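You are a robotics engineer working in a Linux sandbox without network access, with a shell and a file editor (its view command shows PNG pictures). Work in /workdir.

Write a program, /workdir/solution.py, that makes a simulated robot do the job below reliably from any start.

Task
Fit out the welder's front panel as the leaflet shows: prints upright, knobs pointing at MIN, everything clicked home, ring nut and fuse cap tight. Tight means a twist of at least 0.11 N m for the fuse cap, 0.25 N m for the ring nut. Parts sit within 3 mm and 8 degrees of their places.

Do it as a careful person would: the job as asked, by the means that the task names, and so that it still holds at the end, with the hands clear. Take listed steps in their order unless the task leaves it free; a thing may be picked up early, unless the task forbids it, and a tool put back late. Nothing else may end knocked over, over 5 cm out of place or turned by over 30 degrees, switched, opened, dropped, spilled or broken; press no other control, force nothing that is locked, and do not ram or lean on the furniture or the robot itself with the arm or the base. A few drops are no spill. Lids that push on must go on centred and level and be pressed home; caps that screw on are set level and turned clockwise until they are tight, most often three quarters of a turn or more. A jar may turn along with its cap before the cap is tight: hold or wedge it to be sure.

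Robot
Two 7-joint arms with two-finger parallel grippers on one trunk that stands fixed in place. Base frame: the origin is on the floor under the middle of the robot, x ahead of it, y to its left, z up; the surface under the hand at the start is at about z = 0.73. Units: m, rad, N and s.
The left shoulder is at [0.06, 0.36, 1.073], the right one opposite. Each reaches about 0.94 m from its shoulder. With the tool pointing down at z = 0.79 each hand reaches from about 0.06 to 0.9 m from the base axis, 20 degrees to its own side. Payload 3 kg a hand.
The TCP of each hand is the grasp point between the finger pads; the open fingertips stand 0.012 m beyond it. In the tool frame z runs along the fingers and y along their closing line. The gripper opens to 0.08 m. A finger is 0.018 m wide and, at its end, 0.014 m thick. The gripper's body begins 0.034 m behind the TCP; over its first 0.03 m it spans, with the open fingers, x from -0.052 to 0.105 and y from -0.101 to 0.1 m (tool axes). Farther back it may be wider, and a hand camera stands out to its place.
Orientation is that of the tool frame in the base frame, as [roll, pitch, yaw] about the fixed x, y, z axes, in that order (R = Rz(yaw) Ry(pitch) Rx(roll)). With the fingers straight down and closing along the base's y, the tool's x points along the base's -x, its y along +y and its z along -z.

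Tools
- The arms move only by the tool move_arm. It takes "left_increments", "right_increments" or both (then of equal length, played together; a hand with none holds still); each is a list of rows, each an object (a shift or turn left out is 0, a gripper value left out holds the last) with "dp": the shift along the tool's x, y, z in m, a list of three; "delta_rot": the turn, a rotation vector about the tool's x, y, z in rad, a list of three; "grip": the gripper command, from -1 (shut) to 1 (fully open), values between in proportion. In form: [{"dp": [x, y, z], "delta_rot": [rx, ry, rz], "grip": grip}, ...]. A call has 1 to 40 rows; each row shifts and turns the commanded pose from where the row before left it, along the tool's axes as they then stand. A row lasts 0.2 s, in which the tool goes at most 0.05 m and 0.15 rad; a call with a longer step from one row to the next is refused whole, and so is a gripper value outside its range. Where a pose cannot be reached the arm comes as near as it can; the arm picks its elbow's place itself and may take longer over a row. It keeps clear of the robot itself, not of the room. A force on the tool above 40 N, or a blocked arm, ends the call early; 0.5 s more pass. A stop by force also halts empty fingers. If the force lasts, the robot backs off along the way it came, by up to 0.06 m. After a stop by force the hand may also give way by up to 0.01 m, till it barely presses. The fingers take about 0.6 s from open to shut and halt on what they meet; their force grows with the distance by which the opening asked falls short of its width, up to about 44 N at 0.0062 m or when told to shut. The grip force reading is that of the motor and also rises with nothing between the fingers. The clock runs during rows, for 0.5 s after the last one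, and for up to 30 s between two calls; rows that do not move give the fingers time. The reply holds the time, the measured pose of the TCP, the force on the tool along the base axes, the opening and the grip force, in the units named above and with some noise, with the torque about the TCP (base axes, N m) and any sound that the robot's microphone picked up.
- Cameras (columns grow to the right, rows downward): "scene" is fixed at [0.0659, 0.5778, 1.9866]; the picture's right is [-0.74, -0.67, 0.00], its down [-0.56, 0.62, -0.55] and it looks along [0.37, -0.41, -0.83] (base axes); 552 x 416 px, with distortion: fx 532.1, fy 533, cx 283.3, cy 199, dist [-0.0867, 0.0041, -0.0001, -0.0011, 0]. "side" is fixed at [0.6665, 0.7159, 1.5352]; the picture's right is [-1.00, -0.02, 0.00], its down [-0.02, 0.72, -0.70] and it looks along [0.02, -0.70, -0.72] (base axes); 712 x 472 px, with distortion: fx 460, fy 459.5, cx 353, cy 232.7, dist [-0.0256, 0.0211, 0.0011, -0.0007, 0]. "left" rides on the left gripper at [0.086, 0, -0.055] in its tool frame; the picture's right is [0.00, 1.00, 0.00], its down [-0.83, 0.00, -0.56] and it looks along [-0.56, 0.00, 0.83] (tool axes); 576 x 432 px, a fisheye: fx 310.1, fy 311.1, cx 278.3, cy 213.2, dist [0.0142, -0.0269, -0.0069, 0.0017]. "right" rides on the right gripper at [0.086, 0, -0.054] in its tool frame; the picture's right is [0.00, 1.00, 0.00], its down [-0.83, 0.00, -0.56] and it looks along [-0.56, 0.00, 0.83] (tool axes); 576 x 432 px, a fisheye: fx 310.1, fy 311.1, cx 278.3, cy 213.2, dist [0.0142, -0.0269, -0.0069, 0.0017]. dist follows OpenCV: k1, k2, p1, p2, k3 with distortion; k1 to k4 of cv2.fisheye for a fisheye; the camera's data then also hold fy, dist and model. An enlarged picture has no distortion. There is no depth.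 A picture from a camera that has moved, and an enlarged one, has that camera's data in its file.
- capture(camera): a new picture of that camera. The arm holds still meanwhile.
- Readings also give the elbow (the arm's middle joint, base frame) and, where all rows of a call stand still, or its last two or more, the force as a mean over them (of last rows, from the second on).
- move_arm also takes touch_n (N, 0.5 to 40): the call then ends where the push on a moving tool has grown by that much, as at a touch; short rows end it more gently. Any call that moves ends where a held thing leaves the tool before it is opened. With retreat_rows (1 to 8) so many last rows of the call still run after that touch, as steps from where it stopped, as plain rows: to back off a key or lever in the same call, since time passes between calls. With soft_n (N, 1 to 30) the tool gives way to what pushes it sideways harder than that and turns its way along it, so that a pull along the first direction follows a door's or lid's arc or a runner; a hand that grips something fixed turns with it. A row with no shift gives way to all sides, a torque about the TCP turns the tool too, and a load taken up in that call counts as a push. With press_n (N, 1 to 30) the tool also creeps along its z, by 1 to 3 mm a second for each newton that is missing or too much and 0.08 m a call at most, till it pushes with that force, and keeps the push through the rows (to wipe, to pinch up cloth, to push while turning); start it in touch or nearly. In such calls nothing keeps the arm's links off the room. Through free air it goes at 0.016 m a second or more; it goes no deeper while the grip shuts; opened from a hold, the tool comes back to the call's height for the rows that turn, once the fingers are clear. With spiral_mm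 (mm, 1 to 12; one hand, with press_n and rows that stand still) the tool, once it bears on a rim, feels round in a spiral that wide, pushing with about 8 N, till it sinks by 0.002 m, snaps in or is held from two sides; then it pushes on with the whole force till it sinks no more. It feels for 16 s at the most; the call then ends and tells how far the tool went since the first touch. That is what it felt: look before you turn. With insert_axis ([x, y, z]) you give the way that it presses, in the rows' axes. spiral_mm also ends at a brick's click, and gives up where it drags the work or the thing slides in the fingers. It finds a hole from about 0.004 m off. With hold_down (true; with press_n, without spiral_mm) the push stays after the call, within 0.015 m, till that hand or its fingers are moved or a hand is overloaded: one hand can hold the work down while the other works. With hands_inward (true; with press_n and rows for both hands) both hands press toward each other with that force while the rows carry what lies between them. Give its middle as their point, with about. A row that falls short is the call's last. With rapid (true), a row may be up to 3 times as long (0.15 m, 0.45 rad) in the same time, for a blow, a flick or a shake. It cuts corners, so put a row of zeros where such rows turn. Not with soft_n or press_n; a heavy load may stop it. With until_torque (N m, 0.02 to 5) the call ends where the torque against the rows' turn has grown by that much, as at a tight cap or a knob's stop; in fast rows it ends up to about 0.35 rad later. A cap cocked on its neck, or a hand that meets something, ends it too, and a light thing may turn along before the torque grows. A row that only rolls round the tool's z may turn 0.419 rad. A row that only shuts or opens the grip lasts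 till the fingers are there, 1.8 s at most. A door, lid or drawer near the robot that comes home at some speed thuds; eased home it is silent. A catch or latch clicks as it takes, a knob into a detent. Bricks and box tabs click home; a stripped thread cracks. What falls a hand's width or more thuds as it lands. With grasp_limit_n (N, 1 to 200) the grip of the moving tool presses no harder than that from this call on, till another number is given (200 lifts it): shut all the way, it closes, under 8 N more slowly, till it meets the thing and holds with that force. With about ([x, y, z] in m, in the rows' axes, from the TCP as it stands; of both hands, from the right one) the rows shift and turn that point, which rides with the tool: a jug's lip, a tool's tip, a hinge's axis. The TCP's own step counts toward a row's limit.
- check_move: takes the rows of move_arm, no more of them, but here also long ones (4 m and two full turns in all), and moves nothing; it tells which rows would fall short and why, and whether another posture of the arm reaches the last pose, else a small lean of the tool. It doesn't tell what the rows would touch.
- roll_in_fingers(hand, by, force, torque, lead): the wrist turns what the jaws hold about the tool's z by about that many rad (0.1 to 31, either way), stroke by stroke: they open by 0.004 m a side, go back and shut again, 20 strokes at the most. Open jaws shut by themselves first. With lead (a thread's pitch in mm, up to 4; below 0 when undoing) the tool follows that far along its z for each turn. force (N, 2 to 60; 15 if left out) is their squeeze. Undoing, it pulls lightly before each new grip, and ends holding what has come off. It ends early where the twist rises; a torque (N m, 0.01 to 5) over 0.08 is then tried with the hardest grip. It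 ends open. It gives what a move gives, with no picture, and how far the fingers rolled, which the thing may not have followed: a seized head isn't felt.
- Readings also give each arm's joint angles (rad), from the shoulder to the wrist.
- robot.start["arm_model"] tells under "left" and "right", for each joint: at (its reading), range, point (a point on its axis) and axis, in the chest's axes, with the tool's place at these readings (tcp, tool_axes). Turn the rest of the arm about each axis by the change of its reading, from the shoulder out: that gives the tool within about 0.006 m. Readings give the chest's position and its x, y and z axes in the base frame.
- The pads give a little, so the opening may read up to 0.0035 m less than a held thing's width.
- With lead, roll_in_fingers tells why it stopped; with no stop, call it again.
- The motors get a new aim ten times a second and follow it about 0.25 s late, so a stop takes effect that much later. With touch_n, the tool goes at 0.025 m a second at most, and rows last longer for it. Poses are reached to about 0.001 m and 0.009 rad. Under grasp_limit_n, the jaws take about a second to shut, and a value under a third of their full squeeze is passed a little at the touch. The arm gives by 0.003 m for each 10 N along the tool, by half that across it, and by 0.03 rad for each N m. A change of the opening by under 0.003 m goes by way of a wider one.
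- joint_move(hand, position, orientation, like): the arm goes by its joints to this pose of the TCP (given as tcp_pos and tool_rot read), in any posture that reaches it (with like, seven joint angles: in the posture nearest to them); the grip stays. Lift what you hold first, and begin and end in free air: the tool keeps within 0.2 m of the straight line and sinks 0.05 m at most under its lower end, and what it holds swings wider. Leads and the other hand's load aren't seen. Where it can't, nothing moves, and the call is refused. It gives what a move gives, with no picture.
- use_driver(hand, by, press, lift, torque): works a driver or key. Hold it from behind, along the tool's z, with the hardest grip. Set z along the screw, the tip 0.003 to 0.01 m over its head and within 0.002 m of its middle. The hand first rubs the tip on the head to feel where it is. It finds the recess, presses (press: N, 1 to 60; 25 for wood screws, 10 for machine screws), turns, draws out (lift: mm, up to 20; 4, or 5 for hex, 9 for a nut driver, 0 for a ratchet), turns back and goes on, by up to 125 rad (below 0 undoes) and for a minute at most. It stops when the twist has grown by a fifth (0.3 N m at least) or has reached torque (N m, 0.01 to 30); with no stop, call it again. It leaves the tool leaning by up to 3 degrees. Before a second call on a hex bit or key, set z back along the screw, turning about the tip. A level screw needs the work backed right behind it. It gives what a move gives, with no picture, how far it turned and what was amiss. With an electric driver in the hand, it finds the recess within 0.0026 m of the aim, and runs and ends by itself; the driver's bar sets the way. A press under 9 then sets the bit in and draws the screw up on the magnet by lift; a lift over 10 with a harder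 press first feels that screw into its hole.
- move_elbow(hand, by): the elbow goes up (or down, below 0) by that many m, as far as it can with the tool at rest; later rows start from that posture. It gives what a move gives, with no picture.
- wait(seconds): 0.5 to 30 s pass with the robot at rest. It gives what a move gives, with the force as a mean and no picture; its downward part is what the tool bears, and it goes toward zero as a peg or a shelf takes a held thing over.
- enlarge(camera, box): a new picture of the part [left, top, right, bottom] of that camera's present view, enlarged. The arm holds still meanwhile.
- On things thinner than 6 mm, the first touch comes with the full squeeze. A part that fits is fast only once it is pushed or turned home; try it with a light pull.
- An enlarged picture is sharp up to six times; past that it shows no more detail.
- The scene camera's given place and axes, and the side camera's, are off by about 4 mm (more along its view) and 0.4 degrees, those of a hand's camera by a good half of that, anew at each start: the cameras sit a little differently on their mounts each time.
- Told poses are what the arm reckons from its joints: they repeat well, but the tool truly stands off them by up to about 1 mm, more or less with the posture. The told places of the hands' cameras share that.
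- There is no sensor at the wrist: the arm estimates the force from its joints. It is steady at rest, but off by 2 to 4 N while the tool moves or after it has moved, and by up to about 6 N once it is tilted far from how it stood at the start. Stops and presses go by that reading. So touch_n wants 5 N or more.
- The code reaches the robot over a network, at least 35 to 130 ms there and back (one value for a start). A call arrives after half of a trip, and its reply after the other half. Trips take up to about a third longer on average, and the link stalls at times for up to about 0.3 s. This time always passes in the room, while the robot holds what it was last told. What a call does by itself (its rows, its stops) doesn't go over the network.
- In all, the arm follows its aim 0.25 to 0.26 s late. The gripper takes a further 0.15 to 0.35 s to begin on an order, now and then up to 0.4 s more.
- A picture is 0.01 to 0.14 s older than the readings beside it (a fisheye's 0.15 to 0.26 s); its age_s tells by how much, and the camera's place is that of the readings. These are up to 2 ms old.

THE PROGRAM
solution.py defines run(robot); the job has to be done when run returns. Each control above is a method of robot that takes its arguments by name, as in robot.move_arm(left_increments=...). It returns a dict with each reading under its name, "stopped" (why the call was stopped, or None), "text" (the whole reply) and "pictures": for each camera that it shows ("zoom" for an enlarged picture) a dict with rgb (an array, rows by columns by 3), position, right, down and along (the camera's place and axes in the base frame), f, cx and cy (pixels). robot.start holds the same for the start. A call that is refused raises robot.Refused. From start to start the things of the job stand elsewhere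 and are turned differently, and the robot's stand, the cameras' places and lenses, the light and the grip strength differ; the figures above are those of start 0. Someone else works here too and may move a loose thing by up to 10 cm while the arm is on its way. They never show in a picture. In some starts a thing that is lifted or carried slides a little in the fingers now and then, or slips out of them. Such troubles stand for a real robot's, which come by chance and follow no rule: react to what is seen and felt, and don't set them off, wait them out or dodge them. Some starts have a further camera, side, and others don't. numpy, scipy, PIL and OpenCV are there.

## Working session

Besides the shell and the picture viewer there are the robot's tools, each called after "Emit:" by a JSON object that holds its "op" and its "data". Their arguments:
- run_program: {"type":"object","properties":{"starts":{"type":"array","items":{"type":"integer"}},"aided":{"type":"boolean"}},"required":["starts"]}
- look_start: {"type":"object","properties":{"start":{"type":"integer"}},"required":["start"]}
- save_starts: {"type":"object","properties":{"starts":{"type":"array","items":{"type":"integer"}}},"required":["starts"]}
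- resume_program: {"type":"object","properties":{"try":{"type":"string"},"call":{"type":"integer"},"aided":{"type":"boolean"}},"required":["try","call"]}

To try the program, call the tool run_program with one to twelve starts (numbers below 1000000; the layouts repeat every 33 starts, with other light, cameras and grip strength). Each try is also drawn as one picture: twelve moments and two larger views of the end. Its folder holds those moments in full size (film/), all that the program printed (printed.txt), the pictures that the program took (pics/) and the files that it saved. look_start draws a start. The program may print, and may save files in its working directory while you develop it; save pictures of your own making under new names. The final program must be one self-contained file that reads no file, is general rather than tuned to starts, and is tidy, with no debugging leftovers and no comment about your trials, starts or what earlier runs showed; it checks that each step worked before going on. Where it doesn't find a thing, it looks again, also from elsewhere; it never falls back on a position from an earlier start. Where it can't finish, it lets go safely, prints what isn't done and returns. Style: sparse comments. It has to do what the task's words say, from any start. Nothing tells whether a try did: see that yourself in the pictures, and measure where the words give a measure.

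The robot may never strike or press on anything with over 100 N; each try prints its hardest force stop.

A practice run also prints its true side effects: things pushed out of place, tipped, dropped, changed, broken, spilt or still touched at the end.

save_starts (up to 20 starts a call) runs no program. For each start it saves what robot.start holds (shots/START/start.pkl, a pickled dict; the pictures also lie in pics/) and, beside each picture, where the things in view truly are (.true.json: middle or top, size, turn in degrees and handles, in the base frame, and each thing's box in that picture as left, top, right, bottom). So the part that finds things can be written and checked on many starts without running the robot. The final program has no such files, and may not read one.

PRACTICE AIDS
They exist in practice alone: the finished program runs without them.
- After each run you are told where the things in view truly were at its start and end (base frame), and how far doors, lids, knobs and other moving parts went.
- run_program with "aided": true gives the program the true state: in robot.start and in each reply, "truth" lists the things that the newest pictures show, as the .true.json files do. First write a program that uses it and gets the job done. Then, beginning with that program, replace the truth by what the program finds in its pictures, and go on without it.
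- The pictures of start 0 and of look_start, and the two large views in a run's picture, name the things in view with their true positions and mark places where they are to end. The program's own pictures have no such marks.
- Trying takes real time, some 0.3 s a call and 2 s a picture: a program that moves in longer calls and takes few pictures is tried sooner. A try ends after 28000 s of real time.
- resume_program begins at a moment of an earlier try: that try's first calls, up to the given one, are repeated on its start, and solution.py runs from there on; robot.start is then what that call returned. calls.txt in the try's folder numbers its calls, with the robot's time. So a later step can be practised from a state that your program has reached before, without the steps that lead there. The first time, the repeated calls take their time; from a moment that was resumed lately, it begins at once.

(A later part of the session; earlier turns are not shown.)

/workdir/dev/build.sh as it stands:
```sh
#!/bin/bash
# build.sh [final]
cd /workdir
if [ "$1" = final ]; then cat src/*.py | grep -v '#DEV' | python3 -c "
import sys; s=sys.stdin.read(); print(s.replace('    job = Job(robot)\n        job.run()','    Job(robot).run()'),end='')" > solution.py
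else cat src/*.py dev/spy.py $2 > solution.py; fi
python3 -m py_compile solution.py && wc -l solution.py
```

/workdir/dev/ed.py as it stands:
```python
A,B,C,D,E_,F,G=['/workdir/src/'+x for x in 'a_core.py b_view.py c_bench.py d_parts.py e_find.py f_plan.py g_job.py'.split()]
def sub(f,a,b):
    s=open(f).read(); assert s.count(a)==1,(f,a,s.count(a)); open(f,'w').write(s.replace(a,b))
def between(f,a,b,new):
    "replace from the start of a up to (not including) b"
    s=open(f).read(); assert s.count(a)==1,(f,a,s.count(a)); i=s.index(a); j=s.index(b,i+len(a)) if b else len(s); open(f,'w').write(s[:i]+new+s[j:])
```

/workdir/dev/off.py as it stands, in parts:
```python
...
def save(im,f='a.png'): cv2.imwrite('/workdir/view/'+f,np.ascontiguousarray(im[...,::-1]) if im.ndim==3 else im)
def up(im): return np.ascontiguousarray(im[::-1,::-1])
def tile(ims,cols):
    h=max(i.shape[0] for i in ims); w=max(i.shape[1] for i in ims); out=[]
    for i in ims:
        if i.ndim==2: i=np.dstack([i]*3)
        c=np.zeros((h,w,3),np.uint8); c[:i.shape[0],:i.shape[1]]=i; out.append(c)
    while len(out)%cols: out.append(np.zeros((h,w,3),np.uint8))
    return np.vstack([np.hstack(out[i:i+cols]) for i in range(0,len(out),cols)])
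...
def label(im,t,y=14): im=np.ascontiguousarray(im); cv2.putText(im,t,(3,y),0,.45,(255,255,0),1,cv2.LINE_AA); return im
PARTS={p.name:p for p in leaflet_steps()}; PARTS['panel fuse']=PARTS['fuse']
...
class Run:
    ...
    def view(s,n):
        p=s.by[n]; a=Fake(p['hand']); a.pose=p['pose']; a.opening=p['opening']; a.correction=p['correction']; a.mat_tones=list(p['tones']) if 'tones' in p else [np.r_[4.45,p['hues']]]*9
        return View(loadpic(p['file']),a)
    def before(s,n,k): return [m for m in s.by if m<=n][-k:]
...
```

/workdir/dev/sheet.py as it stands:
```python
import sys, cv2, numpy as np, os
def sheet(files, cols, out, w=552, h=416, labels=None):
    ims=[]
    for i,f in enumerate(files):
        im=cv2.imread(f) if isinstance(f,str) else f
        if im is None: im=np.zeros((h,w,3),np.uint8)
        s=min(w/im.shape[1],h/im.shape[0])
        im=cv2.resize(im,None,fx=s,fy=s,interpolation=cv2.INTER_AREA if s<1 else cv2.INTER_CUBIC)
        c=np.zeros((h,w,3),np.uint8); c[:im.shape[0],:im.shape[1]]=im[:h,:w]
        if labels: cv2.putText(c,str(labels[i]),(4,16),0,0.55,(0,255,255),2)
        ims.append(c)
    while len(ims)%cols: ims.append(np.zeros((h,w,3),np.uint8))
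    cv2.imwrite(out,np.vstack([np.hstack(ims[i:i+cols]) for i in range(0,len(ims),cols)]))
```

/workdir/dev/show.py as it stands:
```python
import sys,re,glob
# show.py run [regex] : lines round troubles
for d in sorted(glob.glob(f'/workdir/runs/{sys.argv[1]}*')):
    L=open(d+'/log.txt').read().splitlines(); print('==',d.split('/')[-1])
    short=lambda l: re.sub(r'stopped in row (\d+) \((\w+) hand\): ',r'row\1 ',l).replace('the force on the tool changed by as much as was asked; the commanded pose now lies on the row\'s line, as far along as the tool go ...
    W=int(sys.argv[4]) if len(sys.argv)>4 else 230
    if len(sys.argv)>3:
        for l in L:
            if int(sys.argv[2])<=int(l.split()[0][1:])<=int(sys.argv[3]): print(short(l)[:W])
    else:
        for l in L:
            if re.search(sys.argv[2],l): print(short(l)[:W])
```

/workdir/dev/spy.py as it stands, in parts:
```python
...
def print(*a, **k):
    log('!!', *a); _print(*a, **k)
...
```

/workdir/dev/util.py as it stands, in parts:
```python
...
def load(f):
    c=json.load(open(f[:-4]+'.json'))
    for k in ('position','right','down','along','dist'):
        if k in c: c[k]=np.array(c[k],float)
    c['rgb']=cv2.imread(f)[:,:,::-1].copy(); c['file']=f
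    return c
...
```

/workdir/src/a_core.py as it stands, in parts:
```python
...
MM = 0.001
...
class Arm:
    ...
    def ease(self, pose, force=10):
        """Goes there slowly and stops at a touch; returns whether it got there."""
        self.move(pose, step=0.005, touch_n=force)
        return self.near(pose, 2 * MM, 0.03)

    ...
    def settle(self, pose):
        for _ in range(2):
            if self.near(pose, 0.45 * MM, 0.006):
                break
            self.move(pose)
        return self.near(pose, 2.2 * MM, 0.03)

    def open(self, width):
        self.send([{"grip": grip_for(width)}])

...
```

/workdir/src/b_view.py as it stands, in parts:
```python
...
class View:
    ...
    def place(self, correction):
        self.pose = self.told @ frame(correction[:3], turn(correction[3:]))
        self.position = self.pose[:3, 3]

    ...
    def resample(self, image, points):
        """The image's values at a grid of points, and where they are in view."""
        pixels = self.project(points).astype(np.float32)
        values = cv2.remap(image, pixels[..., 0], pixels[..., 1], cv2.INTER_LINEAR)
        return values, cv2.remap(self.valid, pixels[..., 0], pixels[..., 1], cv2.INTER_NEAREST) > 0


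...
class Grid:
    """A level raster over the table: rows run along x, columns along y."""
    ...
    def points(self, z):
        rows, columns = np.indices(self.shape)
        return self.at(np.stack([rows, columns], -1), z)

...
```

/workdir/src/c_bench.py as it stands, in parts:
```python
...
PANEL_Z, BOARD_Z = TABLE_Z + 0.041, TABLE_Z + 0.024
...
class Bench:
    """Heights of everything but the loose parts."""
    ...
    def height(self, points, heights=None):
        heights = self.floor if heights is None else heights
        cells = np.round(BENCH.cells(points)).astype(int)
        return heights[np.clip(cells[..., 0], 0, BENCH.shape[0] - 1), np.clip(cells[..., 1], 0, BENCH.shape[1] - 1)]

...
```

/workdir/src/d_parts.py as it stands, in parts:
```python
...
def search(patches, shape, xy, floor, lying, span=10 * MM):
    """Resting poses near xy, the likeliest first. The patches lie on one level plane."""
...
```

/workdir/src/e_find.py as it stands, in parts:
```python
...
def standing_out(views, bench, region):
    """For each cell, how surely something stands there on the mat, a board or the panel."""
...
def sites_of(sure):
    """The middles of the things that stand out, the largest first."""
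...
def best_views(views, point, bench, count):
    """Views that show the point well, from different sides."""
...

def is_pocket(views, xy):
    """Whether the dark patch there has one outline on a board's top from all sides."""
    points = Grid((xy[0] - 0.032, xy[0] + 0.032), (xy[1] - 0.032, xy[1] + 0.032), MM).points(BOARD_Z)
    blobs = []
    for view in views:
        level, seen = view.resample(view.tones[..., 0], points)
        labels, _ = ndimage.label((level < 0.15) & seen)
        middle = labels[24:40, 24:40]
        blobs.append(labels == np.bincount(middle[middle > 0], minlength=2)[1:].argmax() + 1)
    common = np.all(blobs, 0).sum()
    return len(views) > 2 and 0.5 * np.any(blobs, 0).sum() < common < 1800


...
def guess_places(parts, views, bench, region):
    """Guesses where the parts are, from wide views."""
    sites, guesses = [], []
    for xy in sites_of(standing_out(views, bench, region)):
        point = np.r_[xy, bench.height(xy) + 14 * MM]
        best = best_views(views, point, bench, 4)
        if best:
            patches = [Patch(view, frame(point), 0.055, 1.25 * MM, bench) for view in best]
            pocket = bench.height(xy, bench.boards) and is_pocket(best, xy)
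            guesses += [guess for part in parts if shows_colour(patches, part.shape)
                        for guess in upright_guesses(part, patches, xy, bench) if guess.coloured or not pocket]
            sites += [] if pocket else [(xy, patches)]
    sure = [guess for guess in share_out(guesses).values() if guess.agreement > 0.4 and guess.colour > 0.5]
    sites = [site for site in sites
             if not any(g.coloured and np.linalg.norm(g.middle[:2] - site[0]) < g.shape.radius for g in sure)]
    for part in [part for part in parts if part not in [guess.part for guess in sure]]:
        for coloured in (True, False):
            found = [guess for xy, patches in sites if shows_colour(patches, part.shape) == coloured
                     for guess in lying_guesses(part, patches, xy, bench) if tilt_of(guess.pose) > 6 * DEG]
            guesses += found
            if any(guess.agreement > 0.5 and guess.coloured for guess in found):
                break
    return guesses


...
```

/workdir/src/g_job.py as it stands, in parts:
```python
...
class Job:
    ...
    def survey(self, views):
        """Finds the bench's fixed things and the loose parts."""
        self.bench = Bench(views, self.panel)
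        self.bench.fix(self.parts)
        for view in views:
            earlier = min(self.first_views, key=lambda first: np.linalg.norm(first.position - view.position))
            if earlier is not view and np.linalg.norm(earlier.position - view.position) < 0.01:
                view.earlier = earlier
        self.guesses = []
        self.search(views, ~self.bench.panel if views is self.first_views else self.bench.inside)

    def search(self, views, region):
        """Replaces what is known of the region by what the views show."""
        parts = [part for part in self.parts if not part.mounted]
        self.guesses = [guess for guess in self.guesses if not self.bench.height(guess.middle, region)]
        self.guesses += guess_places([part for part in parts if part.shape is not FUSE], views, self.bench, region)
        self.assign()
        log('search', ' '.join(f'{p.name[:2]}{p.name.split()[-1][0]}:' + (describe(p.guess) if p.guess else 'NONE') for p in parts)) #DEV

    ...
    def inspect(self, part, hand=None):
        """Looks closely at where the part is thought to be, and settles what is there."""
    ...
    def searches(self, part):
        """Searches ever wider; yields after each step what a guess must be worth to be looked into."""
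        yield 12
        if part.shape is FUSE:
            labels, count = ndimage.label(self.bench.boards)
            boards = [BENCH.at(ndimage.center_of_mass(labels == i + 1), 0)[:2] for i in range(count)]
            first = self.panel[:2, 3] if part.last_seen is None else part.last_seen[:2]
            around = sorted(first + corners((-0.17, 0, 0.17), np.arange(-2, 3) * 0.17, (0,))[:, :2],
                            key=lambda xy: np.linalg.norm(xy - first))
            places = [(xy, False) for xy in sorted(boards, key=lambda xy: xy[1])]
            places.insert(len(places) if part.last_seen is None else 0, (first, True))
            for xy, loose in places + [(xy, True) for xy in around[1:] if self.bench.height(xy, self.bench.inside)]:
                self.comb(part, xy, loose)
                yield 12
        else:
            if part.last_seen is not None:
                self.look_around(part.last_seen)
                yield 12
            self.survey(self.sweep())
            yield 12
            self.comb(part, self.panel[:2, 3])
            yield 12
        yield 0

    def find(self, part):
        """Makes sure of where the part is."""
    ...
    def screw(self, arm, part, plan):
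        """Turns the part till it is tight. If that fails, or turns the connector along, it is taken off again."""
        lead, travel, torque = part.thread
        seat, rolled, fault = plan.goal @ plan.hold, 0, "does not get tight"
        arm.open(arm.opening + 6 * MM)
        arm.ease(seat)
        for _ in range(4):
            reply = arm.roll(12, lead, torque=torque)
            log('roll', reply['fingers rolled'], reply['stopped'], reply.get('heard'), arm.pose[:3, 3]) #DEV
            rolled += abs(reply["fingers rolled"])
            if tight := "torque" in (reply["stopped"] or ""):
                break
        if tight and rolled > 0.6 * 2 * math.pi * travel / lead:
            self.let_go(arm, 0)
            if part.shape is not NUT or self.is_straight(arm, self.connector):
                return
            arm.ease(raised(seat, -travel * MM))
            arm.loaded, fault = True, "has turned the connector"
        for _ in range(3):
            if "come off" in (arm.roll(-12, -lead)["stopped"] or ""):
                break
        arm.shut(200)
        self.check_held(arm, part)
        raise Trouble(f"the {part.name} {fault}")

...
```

```bash
cd /workdir; export OMP_NUM_THREADS=1; rm -f view/a.png; cat > /tmp/c4.py <<'E'
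exec(open('/workdir/dev/off.py').read())
R=Run('029_start207')
def sweep(n):
    ns=[]
    for q in R.before(n,30)[::-1]:
        if R.by[q]['kind']!='capture': break
        ns.append(q)
    return ns[::-1][-18:]
ns=[k for k in R.by if k<64 and R.by[k]['kind']=='capture']; first=[R.view(k) for k in ns]
for v in first: v.place([p for p in R.pics if p['hand']==v.arm.name][-1]['correction'])
ims=[]
for n in (64,291,572):
    V=first if n==64 else [R.view(k) for k in sweep(n)]
    if n!=64:
        for v in V:
            e=min(first,key=lambda f:np.linalg.norm(f.position-v.position))
            if np.linalg.norm(e.position-v.position)<.01: v.earlier=e
    B=Bench(V,R.panel); s=standing_out(V,B,B.inside); S=sites_of(s)
    xy=min(S,key=lambda q:np.linalg.norm(q-(.576,-.456))); best=best_views(V,np.r_[xy,.768],B,4)
    print(n,len(V),len(S),xy,B.height(xy),B.height(xy,B.boards),B.height(xy,B.foreign),is_pocket(best,xy))
    im=np.dstack([s*255,B.boards*90+B.foreign*200,B.jig*90]).astype(np.uint8); ims.append(up(im[50:420,100:750]))
    pts=Grid((xy[0]-.032,xy[0]+.032),(xy[1]-.032,xy[1]+.032),.4*MM).points(BOARD_Z)
    ims.append(tile([v.resample(v.rgb,pts)[0] for v in best],2))
save(tile(ims,2))
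E
python3 /tmp/c4.py
```

```text
64 18 27 [ 0.576 -0.456] 0.754 True False False
291 18 22 [ 0.576 -0.456] 0.754 True False True
572 18 21 [ 0.576 -0.456] 0.754 True False True
```

View /workdir/view/a.png

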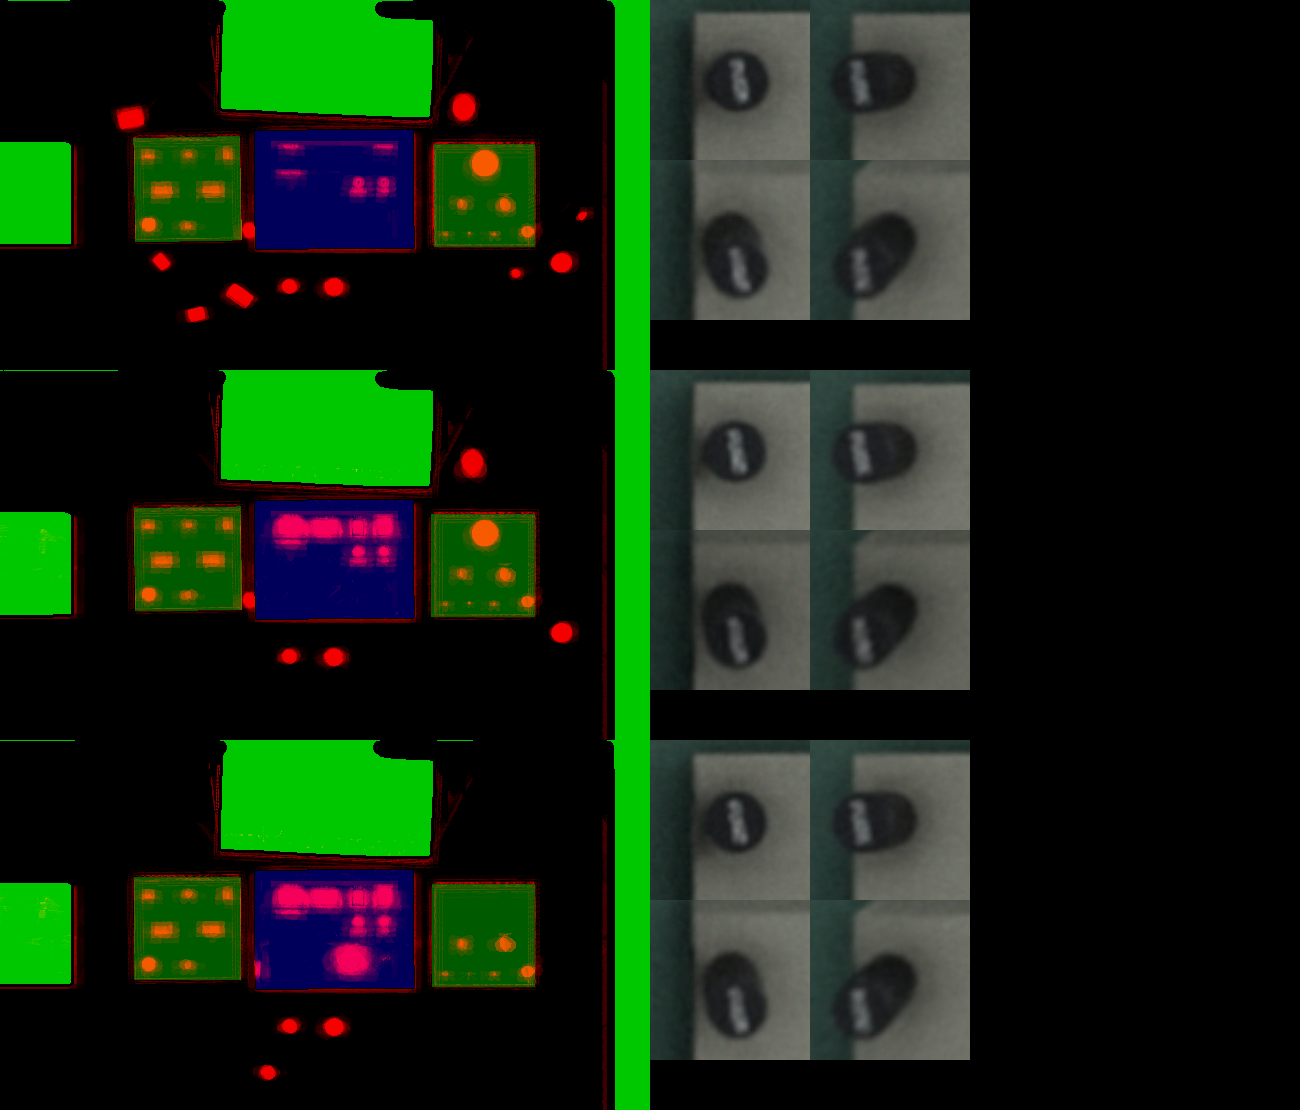

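```bash
cd /workdir; export OMP_NUM_THREADS=1; cat > /tmp/c5.py <<'E'
exec(open('/workdir/dev/off.py').read())
ds=[d for d in sorted(glob.glob('/workdir/runs/02[3579]*')) if os.path.exists(d+'/data.pkl')]
out=[]
for d in ds[int(sys.argv[1])::2]:
    R=Run(d.split('/')[-1]); ns=[]
    for k in R.by:
        if R.by[k]['kind']!='capture': break
        ns.append(k)
    V=[R.view(k) for k in ns]; T={}
    for k in ns: T.update(R.by[k]['truth'])
    for v in V: v.place([p for p in R.pics if p['hand']==v.arm.name][-1]['correction'])
    B=Bench(V,R.panel)
    for xy in sites_of(standing_out(V,B,B.boards)):
        if not B.height(xy,B.boards): continue
        best=best_views(V,np.r_[xy,.768],B,4)
        who=[(n,t['tilt'],t['centre'][2]) for n,t in T.items() if n in PARTS and np.linalg.norm(xy-t['centre'][:2])<.012]
        pts=Grid((xy[0]-.032,xy[0]+.032),(xy[1]-.032,xy[1]+.032),MM).points(BOARD_Z)
        out.append((d[-12:],xy,who,is_pocket(best,xy),[v.resample(v.tones,pts) for v in best],B.height(pts,B.boards)))
pickle.dump(out,open(f'/tmp/pock{sys.argv[1]}.pkl','wb'))
E
(python3 /tmp/c5.py 0 & python3 /tmp/c5.py 1; wait); cat > /tmp/c6.py <<'E'
exec(open('/workdir/dev/off.py').read())
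S=pickle.load(open('/tmp/pock0.pkl','rb'))+pickle.load(open('/tmp/pock1.pkl','rb'))
from collections import defaultdict
def ratio(ts,board,mode):
    blobs=[]
    for tones,seen in ts:
        m=(tones[...,0]<.15)&seen
        if mode>=1: m&=ndimage.binary_erosion(board,iterations=2,border_value=1)
        labels,_=ndimage.label(m); mid=labels[24:40,24:40]
        blobs.append(labels==np.bincount(mid[mid>0],minlength=2)[1:].argmax()+1)
    return np.all(blobs,0).sum()/max(np.any(blobs,0).sum(),1),np.all(blobs,0).sum()
for mode in (0,1):
    D=defaultdict(list)
    for run,xy,who,p,ts,board in S: D[(who[0][0]+(' T' if who[0][1]>5 else '')+(' low' if who[0][2]<.757 else '')) if who else '-'].append(ratio(ts,board,mode))
    for k,v in D.items(): v=np.array(v); print(mode,k,len(v),np.percentile(v[:,0],(0,5,25,50,75,95,100)).round(2),np.percentile(v[:,1],(0,50,100)))
E
python3 /tmp/c6.py
```

```text
0 ring nut 43 [0.66 0.77 0.8  0.81 0.83 0.86 0.89] [2322. 2812. 3013.]
0 torch connector low 2 [0.2  0.21 0.22 0.24 0.25 0.27 0.27] [232. 277. 322.]
0 voltage knob 29 [0.09 0.22 0.27 0.3  0.35 0.4  0.69] [ 259.  537. 2299.]
0 speed knob 40 [0.16 0.28 0.34 0.37 0.48 0.63 0.69] [ 405.   544.5 2085. ]
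0 fuse cap 43 [0.07 0.14 0.18 0.2  0.26 0.39 0.49] [ 164.  446. 1194.]
0 - 352 [0.36 0.71 0.83 0.87 0.91 0.94 0.98] [  79.  621. 1576.]
1 ring nut 43 [0.66 0.77 0.8  0.81 0.83 0.86 0.88] [2298. 2797. 2975.]
1 torch connector low 2 [0.2  0.21 0.22 0.24 0.25 0.27 0.27] [232. 277. 322.]
1 voltage knob 29 [0.1  0.29 0.32 0.35 0.37 0.4  0.42] [259. 526. 635.]
1 speed knob 40 [0.23 0.3  0.35 0.37 0.47 0.54 0.61] [ 345.   519.5 1009. ]
1 fuse cap 43 [0.12 0.26 0.3  0.34 0.37 0.4  0.4 ] [164. 428. 503.]
1 - 352 [0.36 0.71 0.83 0.87 0.91 0.94 0.98] [  79.  620. 1239.]
```

```bash
cd /workdir; python3 - <<'E'
exec(open('/workdir/dev/ed.py').read())
sub(E_,'def is_pocket(views, xy):','def is_pocket(views, xy, bench):')
sub(E_,'''    blobs = []
    for view in views:
        level, seen = view.resample(view.tones[..., 0], points)
        labels, _ = ndimage.label((level < 0.15) & seen)
''','''    board, blobs = ndimage.binary_erosion(bench.height(points, bench.boards), iterations=2, border_value=1), []
    for view in views:
        level, seen = view.resample(view.tones[..., 0], points)
        labels, _ = ndimage.label((level < 0.15) & seen & board)
''')
sub(E_,'0.5 * np.any(blobs, 0).sum() < common < 1800','0.6 * np.any(blobs, 0).sum() < common < 1800')
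sub(E_,'is_pocket(best, xy)\n','is_pocket(best, xy, bench)\n')
E
python3 dev/show.py 029_start220 '!!|plan|inspect|last look|grip|put down' | cut -c1-210 | sed -n 1,200p | awk '/slipped|moved|no way/{f=8} f>0{print; f--}' | head -70; grep -h "insert \|roll" runs/029*/log.txt | grep -v snap | cut -c1-110 | awk '{print}' | head -100
```

```text
#156 !! the power rocker has moved
#162 inspect power rocker left 3 []
#177 inspect power rocker left 3 [power rocker:93/93/w4541 e1.0,1.6 y-0.7, voltage knob:65/79/w14 FAR@0.776,0.382 T0/102, voltage knob:64/88/w9 FAR@0.777,0.385 T11/102]
#178 plan power rocker left stage 2.5 pitch 0 at [0.0 0.0 24.0] w 32 open 44 rel 44 goal [0.45 0 0.73] tilt 0
#180 last look 93/92/w1581 e1.0,1.6 y-0.7 bare 0.02 there 0.93 alone [-0.1619 0.0731 0]
#186 grip 31.3 of 31.6 [-0.6, -2.2, 0.4]
#189 put down [-0.3 0 0.7] None
#199 inspect power rocker right 3 [power rocker:92/89/w4534 e-0.7,0.1 y-0.0, voltage knob:68/88/w19 FAR@0.448,0.000 T11/102, voltage knob:68/87/w18 FAR@0.449,0.000 T11/102]
#253 !! the ready lens slipped out of the fingers
#269 inspect ready lens left 3 [ready lens:76/75/w629 e1.5,1.3 T80/80, ready lens:76/75/w621 e1.5,1.2 T80/80]
#272 plan ready lens right stage 7.3 pitch 35 at [0.0 8.0 24.0] w 16 open 28 rel 24 goal [0.4513 -0 0.7304] tilt 5
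#274 last look 66/49/w88 e1.5,1.3 T80/80 bare 0.19 there 0.82 alone [-1.5 -1.1 0.0]
#280 grip 15.5 of 16.5 [2.6, -0.6, -2.6]
#283 put down [0.2148 -0.6 1.276] None
#293 inspect ready lens right 3 [ready lens:49/79/w426 e-0.6,0.8]
#296 plan ready lens right final 0.2 pitch 0 at [0.0 0.0 30.2] w 16 open 28 rel 28 goal [0.7759 -0.1182 0.7539] tilt 0
#385 !! the torch connector slipped out of the fingers
#403 inspect torch connector right 3 [torch connector:39/40/w467 e-0.3,-0.9 y-0.1, torch connector:36/36/w154 e-0.6,-1.0,z3.3 T168/0, torch connector:38/38/w83 e-0.0,-1.1,z2.9 T158/0]
#404 plan torch connector right final 0.3 pitch 0 at [0.0 0.0 36.0] w 26 open 38 rel 38 goal [0.6999 -0.1024 0.7699] tilt 0
#406 last look 76/80/w1010 e-0.3,-0.9 y-0.1 bare 0.02 there 0.81 alone [-0.3064 0.986 0]
#411 grip 25.2 of 25.8 [-0.1, 0.2, 0.9]
#433 inspect ring nut right 3 [ring nut:99/99/w10595 e-0.2,-0.0, fuse cap:98/98/w12 FAR@0.850,-0.353 T154/0, fuse cap:98/98/w12 FAR@0.850,-0.353 T157/0]
#434 plan ring nut right stage 2.6 pitch 10 at [0.0 0.0 18.0] w 52 open 64 rel 64 goal [0.45 -0.001 0.7322] tilt 5
#437 last look 95/95/w3605 e-0.2,-0.0 bare 0.01 there 0.96 alone [-0.0265 -0.1752 0]
#444 !! the ring nut slipped out of the fingers
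#462 inspect ring nut right 3 [ring nut:109/109/w13783 e-0.2,-0.4, fuse cap:84/84/w1 FAR@0.566,0.076 T100/0, fuse cap:81/81/w1 FAR@0.568,0.079 T104/0]
#469 plan ring nut right final 0.5 pitch 0 at [0.0 0.0 20.0] w 51 open 63 rel 64 goal [0.6999 -0.1024 0.7792] tilt 0
#471 last look 109/109/w4706 e-0.2,-0.4 bare 0.05 there 1.09 alone [0.2895 -0.0595 0]
#477 grip 51.2 of 51.1 [-1.3, 0.7, 1.3]
#507 inspect fuse right 2 [fuse:65/51/w361 e0.1,-0.7]
#508 plan fuse right final 0.1 pitch 0 at [0.0 0.0 35.5] w 6 open 18 rel 18 goal [0.704 -0.1744 0.7579] tilt 0
#510 last look 79/64/w296 e0.1,-0.7 bare 0.06 there 0.80 alone [-0.1782 0.2371 0]
#621 !! there is no way to take the voltage knob
#627 inspect voltage knob left 3 [voltage knob:87/71/w1089 e1.7,1.0,z2.0 T104/102, voltage knob:70/33/w182 e3.7,1.3,z1.2 T155/102]
#628 plan voltage knob left stage 21.9 pitch 104 at [0.2 5.6 12.5] w 30 open 34 rel 42 goal [0.4439 0.0065 0.7458] tilt 104
#630 last look 70/33/w105 e1.7,1.0,z2.0 T104/102 bare 0.01 there 0.83 alone [0.1 1.9 0.0]
#636 grip 22.9 of 30.1 [0.5, -1.1, 0.9]
#639 put down [0.4706 0.362 1.135] None
#647 inspect voltage knob left 3 [voltage knob:89/29/w681 e1.2,0.8 T102/101, voltage knob:89/29/w677 e1.2,0.8 T101/101, speed knob:84/-26/w421 FAR@0.451,0.001 T102/0]
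#648 plan voltage knob left stage 7.2 pitch 55 at [-2.7 7.5 20.0] w 24 open 41 rel 41 goal [0.4539 -0 0.736] tilt 25
#358 insert None [0.6336 0.4158 0.6319]  37.6 [-1.7, -0.9, 11.1] 
#389 insert None [1.134 0.2158 0.6319]  25.6 [-0.4, -0.3, 9.6] 
#422 insert None [0.3 -0.3 2.1]  50.8 [-2.3, -5.3, 12.6] 
#425 roll 12.01 None None [0.6001 -0.1021 0.7912]
#426 roll 6.877 the twist at the wrist rose to the torque asked for None [0.5997 -0.1016 0.7893]
#462 insert 3 [0.5 -0.5 -3.2]  5.6 [-1, 0, 1.4] stopped in row 10 (right hand): it sank and bears again, or is
#291 insert None [3.1 -4.0 7.8]  37.6 [4, -6.6, 7.9] 
#297 insert 3 [0.6012 -0.602 -0.5617]  37.2 [-0.8, -0.4, 0.9] stopped in row 10 (right hand): it sank and bear
#321 insert None [0.6012 0.298 0.5383]  25.3 [-3.1, -0.6, 10.7] 
#351 insert None [-0.5 -0.6 5.6]  50.0 [-8.3, -2.2, 12.6] 
#355 roll 12.01 None None [0.5996 -0.1509 0.794]
#356 roll 6.877 the twist at the wrist rose to the torque asked for None [0.6001 -0.1506 0.7916]
#392 insert 3 [-0.2 -1.1 -2.2]  5.4 [-1.4, 2.5, 0] stopped in row 10 (right hand): it sank and bears again, or
#423 insert None [-0.4003 -0.0077 1.138]  21.8 [-6.8, -1, 11.6] 
#426 roll 12.01 None None [0.6038 -0.2232 0.789]
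#427 roll 6.981 the twist at the wrist rose to the torque asked for None [0.604 -0.2231 0.7864]
#307 insert None [0.9 -1.2 14.3]  37.6 [-0.4, -1.4, 10.6] 
#313 insert 3 [-0.4205 0.1898 0.7762]  37.6 [0.5, -1, 1.6] stopped in row 10 (left hand): it sank and bears ag
#336 insert None [0.6795 -0.0102 0.3762]  25.2 [-2.6, 0.5, 10] 
#378 insert None [0.1282 0.3241 0.7807]  49.8 [-4.1, -2.4, 12] 
#381 roll 12.01 None None [0.6006 -0.0023 0.7902]
#382 roll 6.702 the twist at the wrist rose to the torque asked for None [0.6003 -0.0027 0.7877]
#431 insert 3 [-1.5 -0.4 -2.8]  5.4 [1.1, 1.7, 0] stopped in row 10 (right hand): it sank and bears again, or 
#472 insert None [0.182 1.016 -0.5193]  21.8 [-2.3, 1.6, 10.3] 
#475 roll 12.01 None None [0.6041 -0.0744 0.7898]
#476 roll 6.528 the twist at the wrist rose to the torque asked for None [0.6047 -0.074 0.789]
#329 insert None [0.6538 0.2347 0.3494]  37.4 [-3.2, -0.3, 10.6] 
#358 insert None [1.177 -0.7042 -0.326]  25.7 [-1.8, 1.8, 10.2] 
#394 insert None [0.0538 -0.4653 0.5494]  51.5 [-3.6, 0, 5.9] 
#397 roll 12.01 None None [0.6499 -0.0515 0.7931]
#398 roll 6.702 the twist at the wrist rose to the torque asked for None [0.6499 -0.0525 0.7916]
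#438 insert 3 [-0.4 -0.4 -3.4]  5.5 [0.9, 1.2, 0.6] stopped in row 10 (right hand): it sank and bears again, o
#467 insert None [-0.0978 -0.0797 -0.6506]  22.2 [-6.1, -2.4, 12.6] 
#470 roll 12.01 None None [0.6539 -0.1239 0.7912]
#471 roll 6.877 the twist at the wrist rose to the torque asked for None [0.6538 -0.1243 0.7902]
#333 insert None [0.6375 0.5201 0.5688]  36.7 [-1.6, -1.1, 12] 
#362 insert None [1.2 -0.8 19.0]  25.5 [-0.9, 0, 10.4] 
#365 insert 3 [0.4877 -1.177 1.278]  25.5 [0.9, -0.4, 8] 
#403 insert None [-0.1625 0.3201 0.1688]  50.4 [-4.9, -3.3, 12.8] 
#406 roll 12.01 None None [0.649 -0.0505 0.7883]
#407 roll 7.121 the twist at the wrist rose to the torque asked for None [0.6493 -0.0509 0.7865]
#451 insert 3 [0.9 1.6 -3.1]  5.6 [-1.3, -0.6, 0.1] stopped in row 10 (right hand): it sank and bears again, o
#481 insert None [0.0496 1.109 -0.8312]  21.8 [-2.2, -2.4, 11.8] 
#484 roll 12.01 None None [0.6535 -0.1234 0.7901]
#485 roll 5.969 the twist at the wrist rose to the torque asked for None [0.6533 -0.1225 0.7892]
#271 insert None [1.1 -0.5 13.0]  37.2 [-2, 1.2, 12.6] 
#276 insert 3 [-0.8488 0.3163 -0.6923]  37.2 [3, -5, -2.6] 
#309 insert None [1.4 0.5 1.1]  25.5 [-4.1, 0.9, 11.1] 
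#337 insert None [0.2757 0.5105 0.6683]  50.2 [-4.6, -1.2, 11.6] 
#340 roll 12.01 None None [0.5999 -0.1017 0.7909]
#341 roll 6.877 the twist at the wrist rose to the torque asked for None [0.6001 -0.1018 0.7888]
#377 insert 3 [0.6 -0.1 -2.7]  5.3 [-0.7, 2.3, 1.9] stopped in row 10 (right hand): it sank and bears again, o
#408 insert None [-0.0 0.1 -1.5]  22.0 [-5.1, -0.2, 10.4] 
#411 roll 12.01 None None [0.6042 -0.1739 0.7914]
#412 roll 6.807 the twist at the wrist rose to the torque asked for None [0.6034 -0.1742 0.7906]
#364 insert None [0.0 0.2 13.5]  38.1 [-5.3, 3.5, 11.2] 
#368 insert 3 [-0.4 -4.9 6.6]  38.1 [0.6, 1.8, 1.5] stopped in row 10 (left hand): it sank and bears again, or
#400 insert None [0.592 0.7157 -0.526]  25.5 [-3.4, -2.6, 10.2] 
#431 insert None [0.192 -0.7843 0.774]  50.4 [-5.1, -3.4, 10.8] 
#434 roll 12.01 None None [0.6507 -0.1025 0.7908]
#435 roll 6.702 the twist at the wrist rose to the torque asked for None [0.6503 -0.1028 0.7891]
#474 insert 3 [0.2 -0.5 -1.7]  5.3 [-2.8, -0.6, 2.4] stopped in row 10 (right hand): it sank and bears again, 
#504 insert None [0.4215 0.0174 -0.826]  22.1 [-2.3, -1.6, 10.6] 
#507 roll 12.01 None None [0.6545 -0.1746 0.7914]
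#508 roll 6.161 the twist at the wrist rose to the torque asked for None [0.6546 -0.1748 0.7904]
#287 insert None [0.5923 0.4978 -0.5086]  37.2 [-0.2, -1.6, 5.1] 
#315 insert None [0.5776 -0.747 0.8807]  25.5 [-2.6, 2.5, 10.5] 
#348 insert None [0.1 -0.2 1.6]  50.4 [-4.8, -2.6, 11.3] 
#351 roll 12.01 None None [0.6502 -0.1527 0.7911]
#352 roll 6.877 the twist at the wrist rose to the torque asked for None [0.6508 -0.1515 0.7886]
#388 insert 3 [-0.8 -1.5 -3.2]  5.4 [0.6, 0.6, -0.7] stopped in row 10 (right hand): it sank and bears again, 
#417 insert None [-0.0931 0.2872 -0.5086]  22.2 [-7.6, 0.2, 12.2] 
#420 roll 12.01 None None [0.654 -0.2247 0.79]
#421 roll 6.877 the twist at the wrist rose to the torque asked for None [0.6542 -0.2243 0.789]
#276 insert None [1.155 0.9662 0.9887]  37.6 [-3, -3.7, 13.9] 
#303 insert None [0.5251 -0.8079 0.5286]  25.4 [-3.2, 0.6, 12.7] 
#341 insert None [0.1555 -1.034 0.7432]  49.8 [-4, -2.4, 12.3] 
#344 roll 12.01 None None [0.6502 -0.0516 0.7905]
#345 roll 6.702 the twist at the wrist rose to the torque asked for None [0.6504 -0.0516 0.7881]
#382 insert 3 [1.2 0.4 -2.5]  5.3 [0.9, 0.3, -1] stopped in row 10 (right hand): it sank and bears again, or i
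#415 insert None [0.382 -0.1379 0.0432]  22.1 [-2.1, -0.5, 12.8] 
#418 roll 12.01 None None [0.6539 -0.1239 0.7898]
#419 roll 6.842 the twist at the wrist rose to the torque asked for None [0.654 -0.124 0.7898]
#362 insert None [0.8224 0.5875 -0.9029]  37.2 [-1.1, 0.5, 11.1] 
#420 insert None [1.222 0.8875 -0.1029]  25.2 [-3.2, 1, 10.7] 
#486 insert None [0.0224 -0.0125 0.0971]  51.2 [-6.2, -2.3, 12.8] 
#489 roll 12.01 None None [0.7001 -0.1028 0.79]
#490 roll 6.824 the twist at the wrist rose to the torque asked for None [0.6995 -0.1027 0.7882]
#526 insert 3 [-1.5 -1.2 -3.2]  5.5 [-0.1, 0.2, -0.8] stopped in row 10 (right hand): it sank and bears again,
#557 insert None [0.4736 0.4791 0.4971]  21.6 [-5.7, 0.7, 11.1] 
#560 roll 12.01 None None [0.7042 -0.175 0.7902]
#561 roll 6.72 the twist at the wrist rose to the torque asked for None [0.7039 -0.1746 0.7897]
```

```bash
cd /workdir; python3 dev/show.py 029_start216 360 378 200;  python3 dev/show.py 029_start208 345 358 200; python3 - <<'E'
import pickle,numpy as np
for r,a,b in (('029_start208',349,357),('029_start208',421,428),('029_start213',401,408)):
    D=pickle.load(open(f'/workdir/runs/{r}/data.pkl','rb'))
    for j in D['joints']:
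        if a<=j[0]<=b: print(j[0],j[4][0],j[4][2])
E
```

```text
== 029_start216
#360 in hand insulating bush [[0.7 2.0 0.4], tilt, 0, yaw, 128]
#364 insert None [0.0 0.2 13.5]  38.1 [-5.3, 3.5, 11.2] 
#368 insert 3 [-0.4 -4.9 6.6]  38.1 [0.6, 1.8, 1.5] row10 it sank and bears again, or is held from two sides;
#372   . move_arm None row5 touch [[0.651, -0.104, 0.801]]
#372 top 0.9 [0.7, -0.1, 0.5]
#373 mounted insulating bush
#375   . joint_move left [-0.15, -0.45, 0.12, 2.19, 0.05, 1.39, -0.05]
== 029_start208
#347 in hand ring nut [[0.8 0.1 -4.4], tilt, 0, yaw, -41]
#351 insert None [-0.5 -0.6 5.6]  50.0 [-8.3, -2.2, 12.6] 
#352   . move_arm None row4 touch [[0.599, -0.152, 0.804]]
#355 roll 12.01 None None [0.5996 -0.1509 0.794]
#356 roll 6.877 the twist at the wrist rose to the torque asked for None [0.6001 -0.1506 0.7916]
349 [0.48, 0.36, 1.2002] [0.5995, -0.1517, 0.8183]
350 [0.48, 0.3601, 1.2002] [0.6003, -0.1512, 0.8184]
351 [0.4795, 0.3601, 1.2004] [0.5993, -0.1519, 0.804]
352 [0.48, 0.36, 1.2003] [0.5993, -0.1519, 0.804]
353 [0.4799, 0.3602, 1.2002] [0.6, -0.1514, 0.8044]
354 [0.48, 0.3601, 1.2002] [0.6002, -0.1513, 0.7981]
355 [0.48, 0.3601, 1.2002] [0.5996, -0.1509, 0.794]
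356 [0.48, 0.3601, 1.2002] [0.6001, -0.1506, 0.7916]
357 [0.48, 0.3601, 1.2002] [0.6001, -0.1506, 0.7916]
421 [0.4799, 0.3602, 1.2003] [0.6043, -0.2234, 0.8154]
422 [0.4799, 0.3602, 1.2003] [0.6042, -0.2232, 0.8141]
423 [0.4795, 0.3603, 1.2004] [0.6035, -0.2233, 0.7977]
424 [0.4799, 0.3602, 1.2003] [0.6034, -0.2233, 0.7977]
425 [0.4799, 0.3602, 1.2002] [0.6042, -0.223, 0.7907]
426 [0.4799, 0.3602, 1.2003] [0.6038, -0.2232, 0.789]
427 [0.4799, 0.3602, 1.2003] [0.604, -0.2231, 0.7864]
428 [0.4799, 0.3602, 1.2003] [0.6039, -0.2231, 0.7864]
401 [0.48, 0.3599, 1.2001] [0.6502, -0.0504, 0.819]
402 [0.48, 0.3599, 1.2001] [0.6493, -0.0512, 0.8191]
403 [0.4795, 0.3598, 1.2003] [0.6494, -0.0506, 0.7994]
404 [0.48, 0.3598, 1.2001] [0.6494, -0.0507, 0.7994]
405 [0.4799, 0.3598, 1.2002] [0.6497, -0.0513, 0.7928]
406 [0.48, 0.3599, 1.2001] [0.649, -0.0505, 0.7883]
407 [0.48, 0.3599, 1.2001] [0.6493, -0.0509, 0.7865]
408 [0.48, 0.3598, 1.2001] [0.6493, -0.0509, 0.7866]
```

```bash
cd /workdir; python3 - <<'E'
exec(open('/workdir/dev/ed.py').read())
sub(G,'''        arm.open(arm.opening + 6 * MM)
        arm.ease(seat)
''','''        arm.open(arm.opening + 6 * MM)
        arm.settle(seat)
''')
sub(G,'''        """Replaces what is known of the region by what the views show."""
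        parts = [part for part in self.parts if not part.mounted]
        self.guesses = [guess for guess in self.guesses if not self.bench.height(guess.middle, region)]
''','''        """Adds what the views show in the region; what was known of it before counts for less."""
        parts = [part for part in self.parts if not part.mounted]
        for guess in self.guesses:
            if self.bench.height(guess.middle, region):
                guess.credit, guess.views = 0.2 * min(guess.credit, 1), None
''')
sub(G,'''        self.guesses = []
        self.search(views, ~self''','''        self.search(views, ~self''')
sub(G,'''            self.survey(self.sweep())
            yield 12
''','''            self.survey(self.sweep())
            yield 12
            for other in self.parts:
                if other.guess and not (other.mounted or other.guess.coloured or other.guess.views):
                    self.inspect(other)
                    yield 12
''')
E
python3 dev/show.py 029_start220 612 630 250; python3 dev/show.py 029_start207 235 300 150 | grep -v joint_move
```

```text
== 029_start220
#613 insert 3 [-0.4 -1.5 -1.1] snap 31.1 [-0.2, -1, 1.1] row10 it sank and bears again, or is held from two sides;
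#615 mounted minus terminal
#621 inspect voltage knob left 3 [voltage knob:78/33/w463 e2.8,3.4,z3.1 T133/102, voltage knob:74/33/w402 e2.8,3.8 T152/102]
#621 !! there is no way to take the voltage knob
#627 inspect voltage knob left 3 [voltage knob:87/71/w1089 e1.7,1.0,z2.0 T104/102, voltage knob:70/33/w182 e3.7,1.3,z1.2 T155/102]
#628 plan voltage knob left stage 21.9 pitch 104 at [0.2 5.6 12.5] w 30 open 34 rel 42 goal [0.4439 0.0065 0.7458] tilt 104
#630 last look 70/33/w105 e1.7,1.0,z2.0 T104/102 bare 0.01 there 0.83 alone [0.1 1.9 0.0]
== 029_start207
#238 grip 38.0 of 38.0 [2, 1.4, 0.1]
#240   . move_arm thud row9 the held thing left the tool [[0.632, -0.328, 0.867]]
#241 !! the insulating bush slipped out of the fingers
#251 search inb:NONE toc:84/96/w1318 e-0.4,-0.4 y-32.9 rin:85/85/w2308 e0.1,0.7 fuf:NONE fuc:82/82/w828 e-0.2,-0.1 y0.4 plt:79/83/w835 e-0.4,-0.5 mit:
#291 search inb:76/75/w732 e-3.6,-0.4 T0/180 toc:85/97/w1351 e-0.5,-0.4 y-2.6 rin:89/89/w2195 e-0.8,0.2 fuf:NONE fuc:71/71/w335 FAR@0.583,0.097 y-166.
#297 inspect insulating bush right 3 [insulating bush:99/98/w3100 e-0.4,0.2 T179/180, insulating bush:99/98/w3095 e-0.5,0.2 T179/180, insulating bush:
#298 plan insulating bush right stage 26.5 pitch 150 at [4.0 -6.9 -2.0] w 31 open 45 rel 42 goal [0.3672 -0.0094 0.7491] tilt 90
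#300 last look 84/84/w990 e-0.4,0.2 T179/180 bare 0.00 there 0.86 alone [-0.4309 -0.566 0]
```

```bash
cd /workdir; cat src/b_view.py; dev/build.sh final; awk 'length>120{print FILENAME": "FNR": "length}' solution.py; tail -22 solution.py; python3 -m pyflakes solution.py 2>&1 | head; python3 - <<'E'
import re,ast
s=open('/workdir/solution.py').read(); t=ast.parse(s)
names=[n.name for n in ast.walk(t) if isinstance(n,(ast.FunctionDef,ast.ClassDef))]+[x.id for n in t.body if isinstance(n,ast.Assign) for x in ast.walk(n.targets[0]) if isinstance(x,ast.Name)]+[n.attr for n in ast.walk(t) if isinstance(n,ast.Attribute) and isinstance(n.ctx,ast.Store)]
print([n for n in set(names) if len(re.findall(r'\b'+n+r'\b',s))<2])
E
```

```text
# ---------------------------------------------------------------- pictures

MAT_HUES = np.array([-0.34, -0.07])
MAT, BOARD, PANEL_FACE = np.array([[0, 0, 0], [0.55, 0.32, 0], [-0.1, 0.18, 0.33]])


def tones_of(rgb):
    """Brightness, redness and blueness on a log scale."""
    logs = np.log(cv2.GaussianBlur(rgb.astype(np.float32), (0, 0), 0.7) + 10)
    return cv2.transform(logs, np.array([[1 / 3, 1 / 3, 1 / 3], [1, -1, 0], [0, -1, 1]]))


def likeness(tones, tone, spread):
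    return np.exp(-((tones[..., 1] - tone[1]) ** 2 + (tones[..., 2] - tone[2]) ** 2) / spread ** 2)


def corners(x, y, z):
    return np.array([[a, b, c] for a in x for b in y for c in z], float)


def finger_blocks(opening):
    """Convex pieces of the two fingers, as corner points in the tool frame."""
    blocks = []
    for side in (-1, 1):
        def level(z, half_width, inner, outer):
            return corners((-half_width, half_width), side * (opening / 2 / MM + np.array([inner, outer])), (z,))
        blocks.append(np.vstack([level(12, 9, 0, 12), level(-7, 9.5, 0, 17)]) * MM)
        blocks.append(np.vstack([level(-5, 10, 3, 17), level(-24, 11, 5, 27), level(-36, 11, -2, 28)]) * MM)
    return blocks


class View:
    """One picture with the place of its camera."""

    def __init__(self, picture, arm):
        self.arm, self.tool, self.opening = arm, arm.pose, arm.opening
        self.rgb = np.ascontiguousarray(picture["rgb"], np.uint8)
        self.told = camera_frame(picture)
        self.focal = np.array([picture["f"], picture.get("fy", picture["f"])])
        self.centre = np.array([picture["cx"], picture["cy"]]) - 0.4
        self.fisheye = picture["dist"] if picture.get("model") == "fisheye" else None
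        self.place(arm.correction)
        self.valid = self.unobstructed()
        self.balance, self.earlier = self.mat_tone(), None

    def place(self, correction):
        self.pose = self.told @ frame(correction[:3], turn(correction[3:]))
        self.position = self.pose[:3, 3]

    def project(self, points):
        local = (np.asarray(points) - self.position) @ self.pose[:3, :3]
        return lens_pixels(local, self.focal, self.centre, self.fisheye)

    def rays(self, pixels):
        flat = (np.asarray(pixels, float) - self.centre) / self.focal
        depth = np.ones(flat.shape[:-1] + (1,))
        if self.fisheye is not None:
            seen = angle = np.linalg.norm(flat, axis=-1, keepdims=True) + 1e-9
            for _ in range(5):
                angle = seen / fisheye_stretch(angle, self.fisheye)
            flat, depth = flat / seen * np.sin(angle), np.cos(angle)
        return np.concatenate([flat, depth], -1) @ self.pose[:3, :3].T

    def on_level(self, pixels, z):
        rays = self.rays(pixels)
        return self.position + rays * ((z - self.position[2]) / np.minimum(rays[..., 2:], -1e-3))

    def unobstructed(self):
        height, width = self.rgb.shape[:2]
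        valid = np.ones((height, width), np.uint8)
        if self.fisheye is not None:
            rows, columns = np.ogrid[:height, :width]
            valid[np.hypot(columns - self.centre[0], rows - self.centre[1]) > 305] = 0
        palm = [corners((0.01, 0.028), (y, y + 0.02), (-0.05, -0.034)) for y in np.arange(-0.1, 0.09, 0.02)]
        for block in finger_blocks(self.opening) + palm:
            pixels = np.clip(self.project(apply(self.tool, block)), -3000, 3000)
            cv2.fillConvexPoly(valid, cv2.convexHull(pixels.astype(np.int32)), 0)
        margin = 2 * int(self.focal[0] * 0.012) + 1
        return cv2.erode(valid, np.ones((margin, margin), np.uint8)) if self.fisheye is not None else valid

    @property
    @functools.lru_cache(maxsize=6)
    def tones(self):
        """Brightness and two hues, relative to the bench mat."""
        return tones_of(self.rgb) - self.balance

    def mat_tone(self):
        sample = tones_of(self.rgb)[::3, ::3][self.valid[::3, ::3] > 0]
        if self.fisheye is not None:
            mat = np.linalg.norm(sample[:, 1:] - MAT_HUES, axis=1) < 0.18
            if mat.mean() > 0.2:
                self.arm.mat_tones.append(np.median(sample[mat], 0))
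        usual, *hues = np.median(self.arm.mat_tones or [np.r_[np.median(sample[:, 0]), MAT_HUES]], 0)
        levels = [sample[np.linalg.norm(sample[:, 1:] - hues - tone[1:], axis=1) < 0.06, 0] - tone[0]
                  for tone in (MAT, BOARD, PANEL_FACE)]
        levels = np.concatenate(levels)
        level = np.clip(np.median(levels) if len(levels) > 0.05 * len(sample) else usual, usual - 0.25, usual + 0.4)
        return np.float32([level, *hues])

    def changes(self):
        """What looks different from an earlier view from the same place, if there is one."""
        if self.earlier is None:
            return np.zeros(self.valid.shape, np.float32)
        points = self.on_level(np.dstack(np.indices(self.valid.shape)[::-1]), TABLE_Z + 0.03)
        before, seen = self.earlier.resample(self.earlier.tones, points)
        low, high = (limit(before, np.ones((3, 3), np.uint8)) for limit in (cv2.erode, cv2.dilate))
        excess = np.maximum(low - self.tones, self.tones - high) / np.float32([0.3, 0.14, 0.14])
        return np.clip(2 * excess.max(2) - 0.6, 0, 1) * seen

    def resample(self, image, points):
        """The image's values at a grid of points, and where they are in view."""
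        pixels = self.project(points).astype(np.float32)
        values = cv2.remap(image, pixels[..., 0], pixels[..., 1], cv2.INTER_LINEAR)
        return values, cv2.remap(self.valid, pixels[..., 0], pixels[..., 1], cv2.INTER_NEAREST) > 0


def fisheye_stretch(angle, k):
    square = angle * angle
    return 1 + square * (k[0] + square * (k[1] + square * (k[2] + square * k[3])))


def lens_pixels(local, focal, centre, fisheye):
    if fisheye is None:
        return centre + focal * local[..., :2] / np.maximum(local[..., 2:], 1e-3)
    radius = np.linalg.norm(local[..., :2], axis=-1, keepdims=True) + 1e-9
    angle = np.minimum(np.arctan2(radius, local[..., 2:]), 1.3)
    return centre + focal * local[..., :2] / radius * angle * fisheye_stretch(angle, fisheye)


class Grid:
    """A level raster over the table: rows run along x, columns along y."""

    def __init__(self, x, y, cell):
        self.origin, self.cell = np.array([x[0], y[0]]), cell
        self.shape = round((x[1] - x[0]) / cell), round((y[1] - y[0]) / cell)

    def points(self, z):
        rows, columns = np.indices(self.shape)
        return self.at(np.stack([rows, columns], -1), z)

    def at(self, cells, z):
        xy = self.origin + np.asarray(cells) * self.cell
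        return np.concatenate([xy, np.full(xy.shape[:-1] + (1,), z)], -1)

    def cells(self, points):
        return (np.asarray(points)[..., :2] - self.origin) / self.cell

    def fill(self, image, points, value):
        outline = cv2.convexHull(np.round(self.cells(points)[:, ::-1] * 16).astype(np.int32))
        cv2.fillConvexPoly(image, outline, value, shift=4)
2352 solution.py
solution.py: 1620: 125
                return
            try:
                self.handle(part)
            except (Trouble, self.robot.Refused) as trouble:
                print(trouble)
                part.troubles += 1

    def run(self):
        try:
            self.locate_panel()
            self.survey(self.first_views)
            self.fit_parts()
        except (Trouble, self.robot.Refused) as trouble:
            print(trouble)
        for arm in self.arms.values():
            self.park(arm)
        missing = [part.name for part in self.parts if not part.mounted]
        print("not done: " + ", ".join(missing) if missing else "the panel is fitted out")


def run(robot):
    Job(robot).run()
python3.13: No module named pyflakes
[]
```

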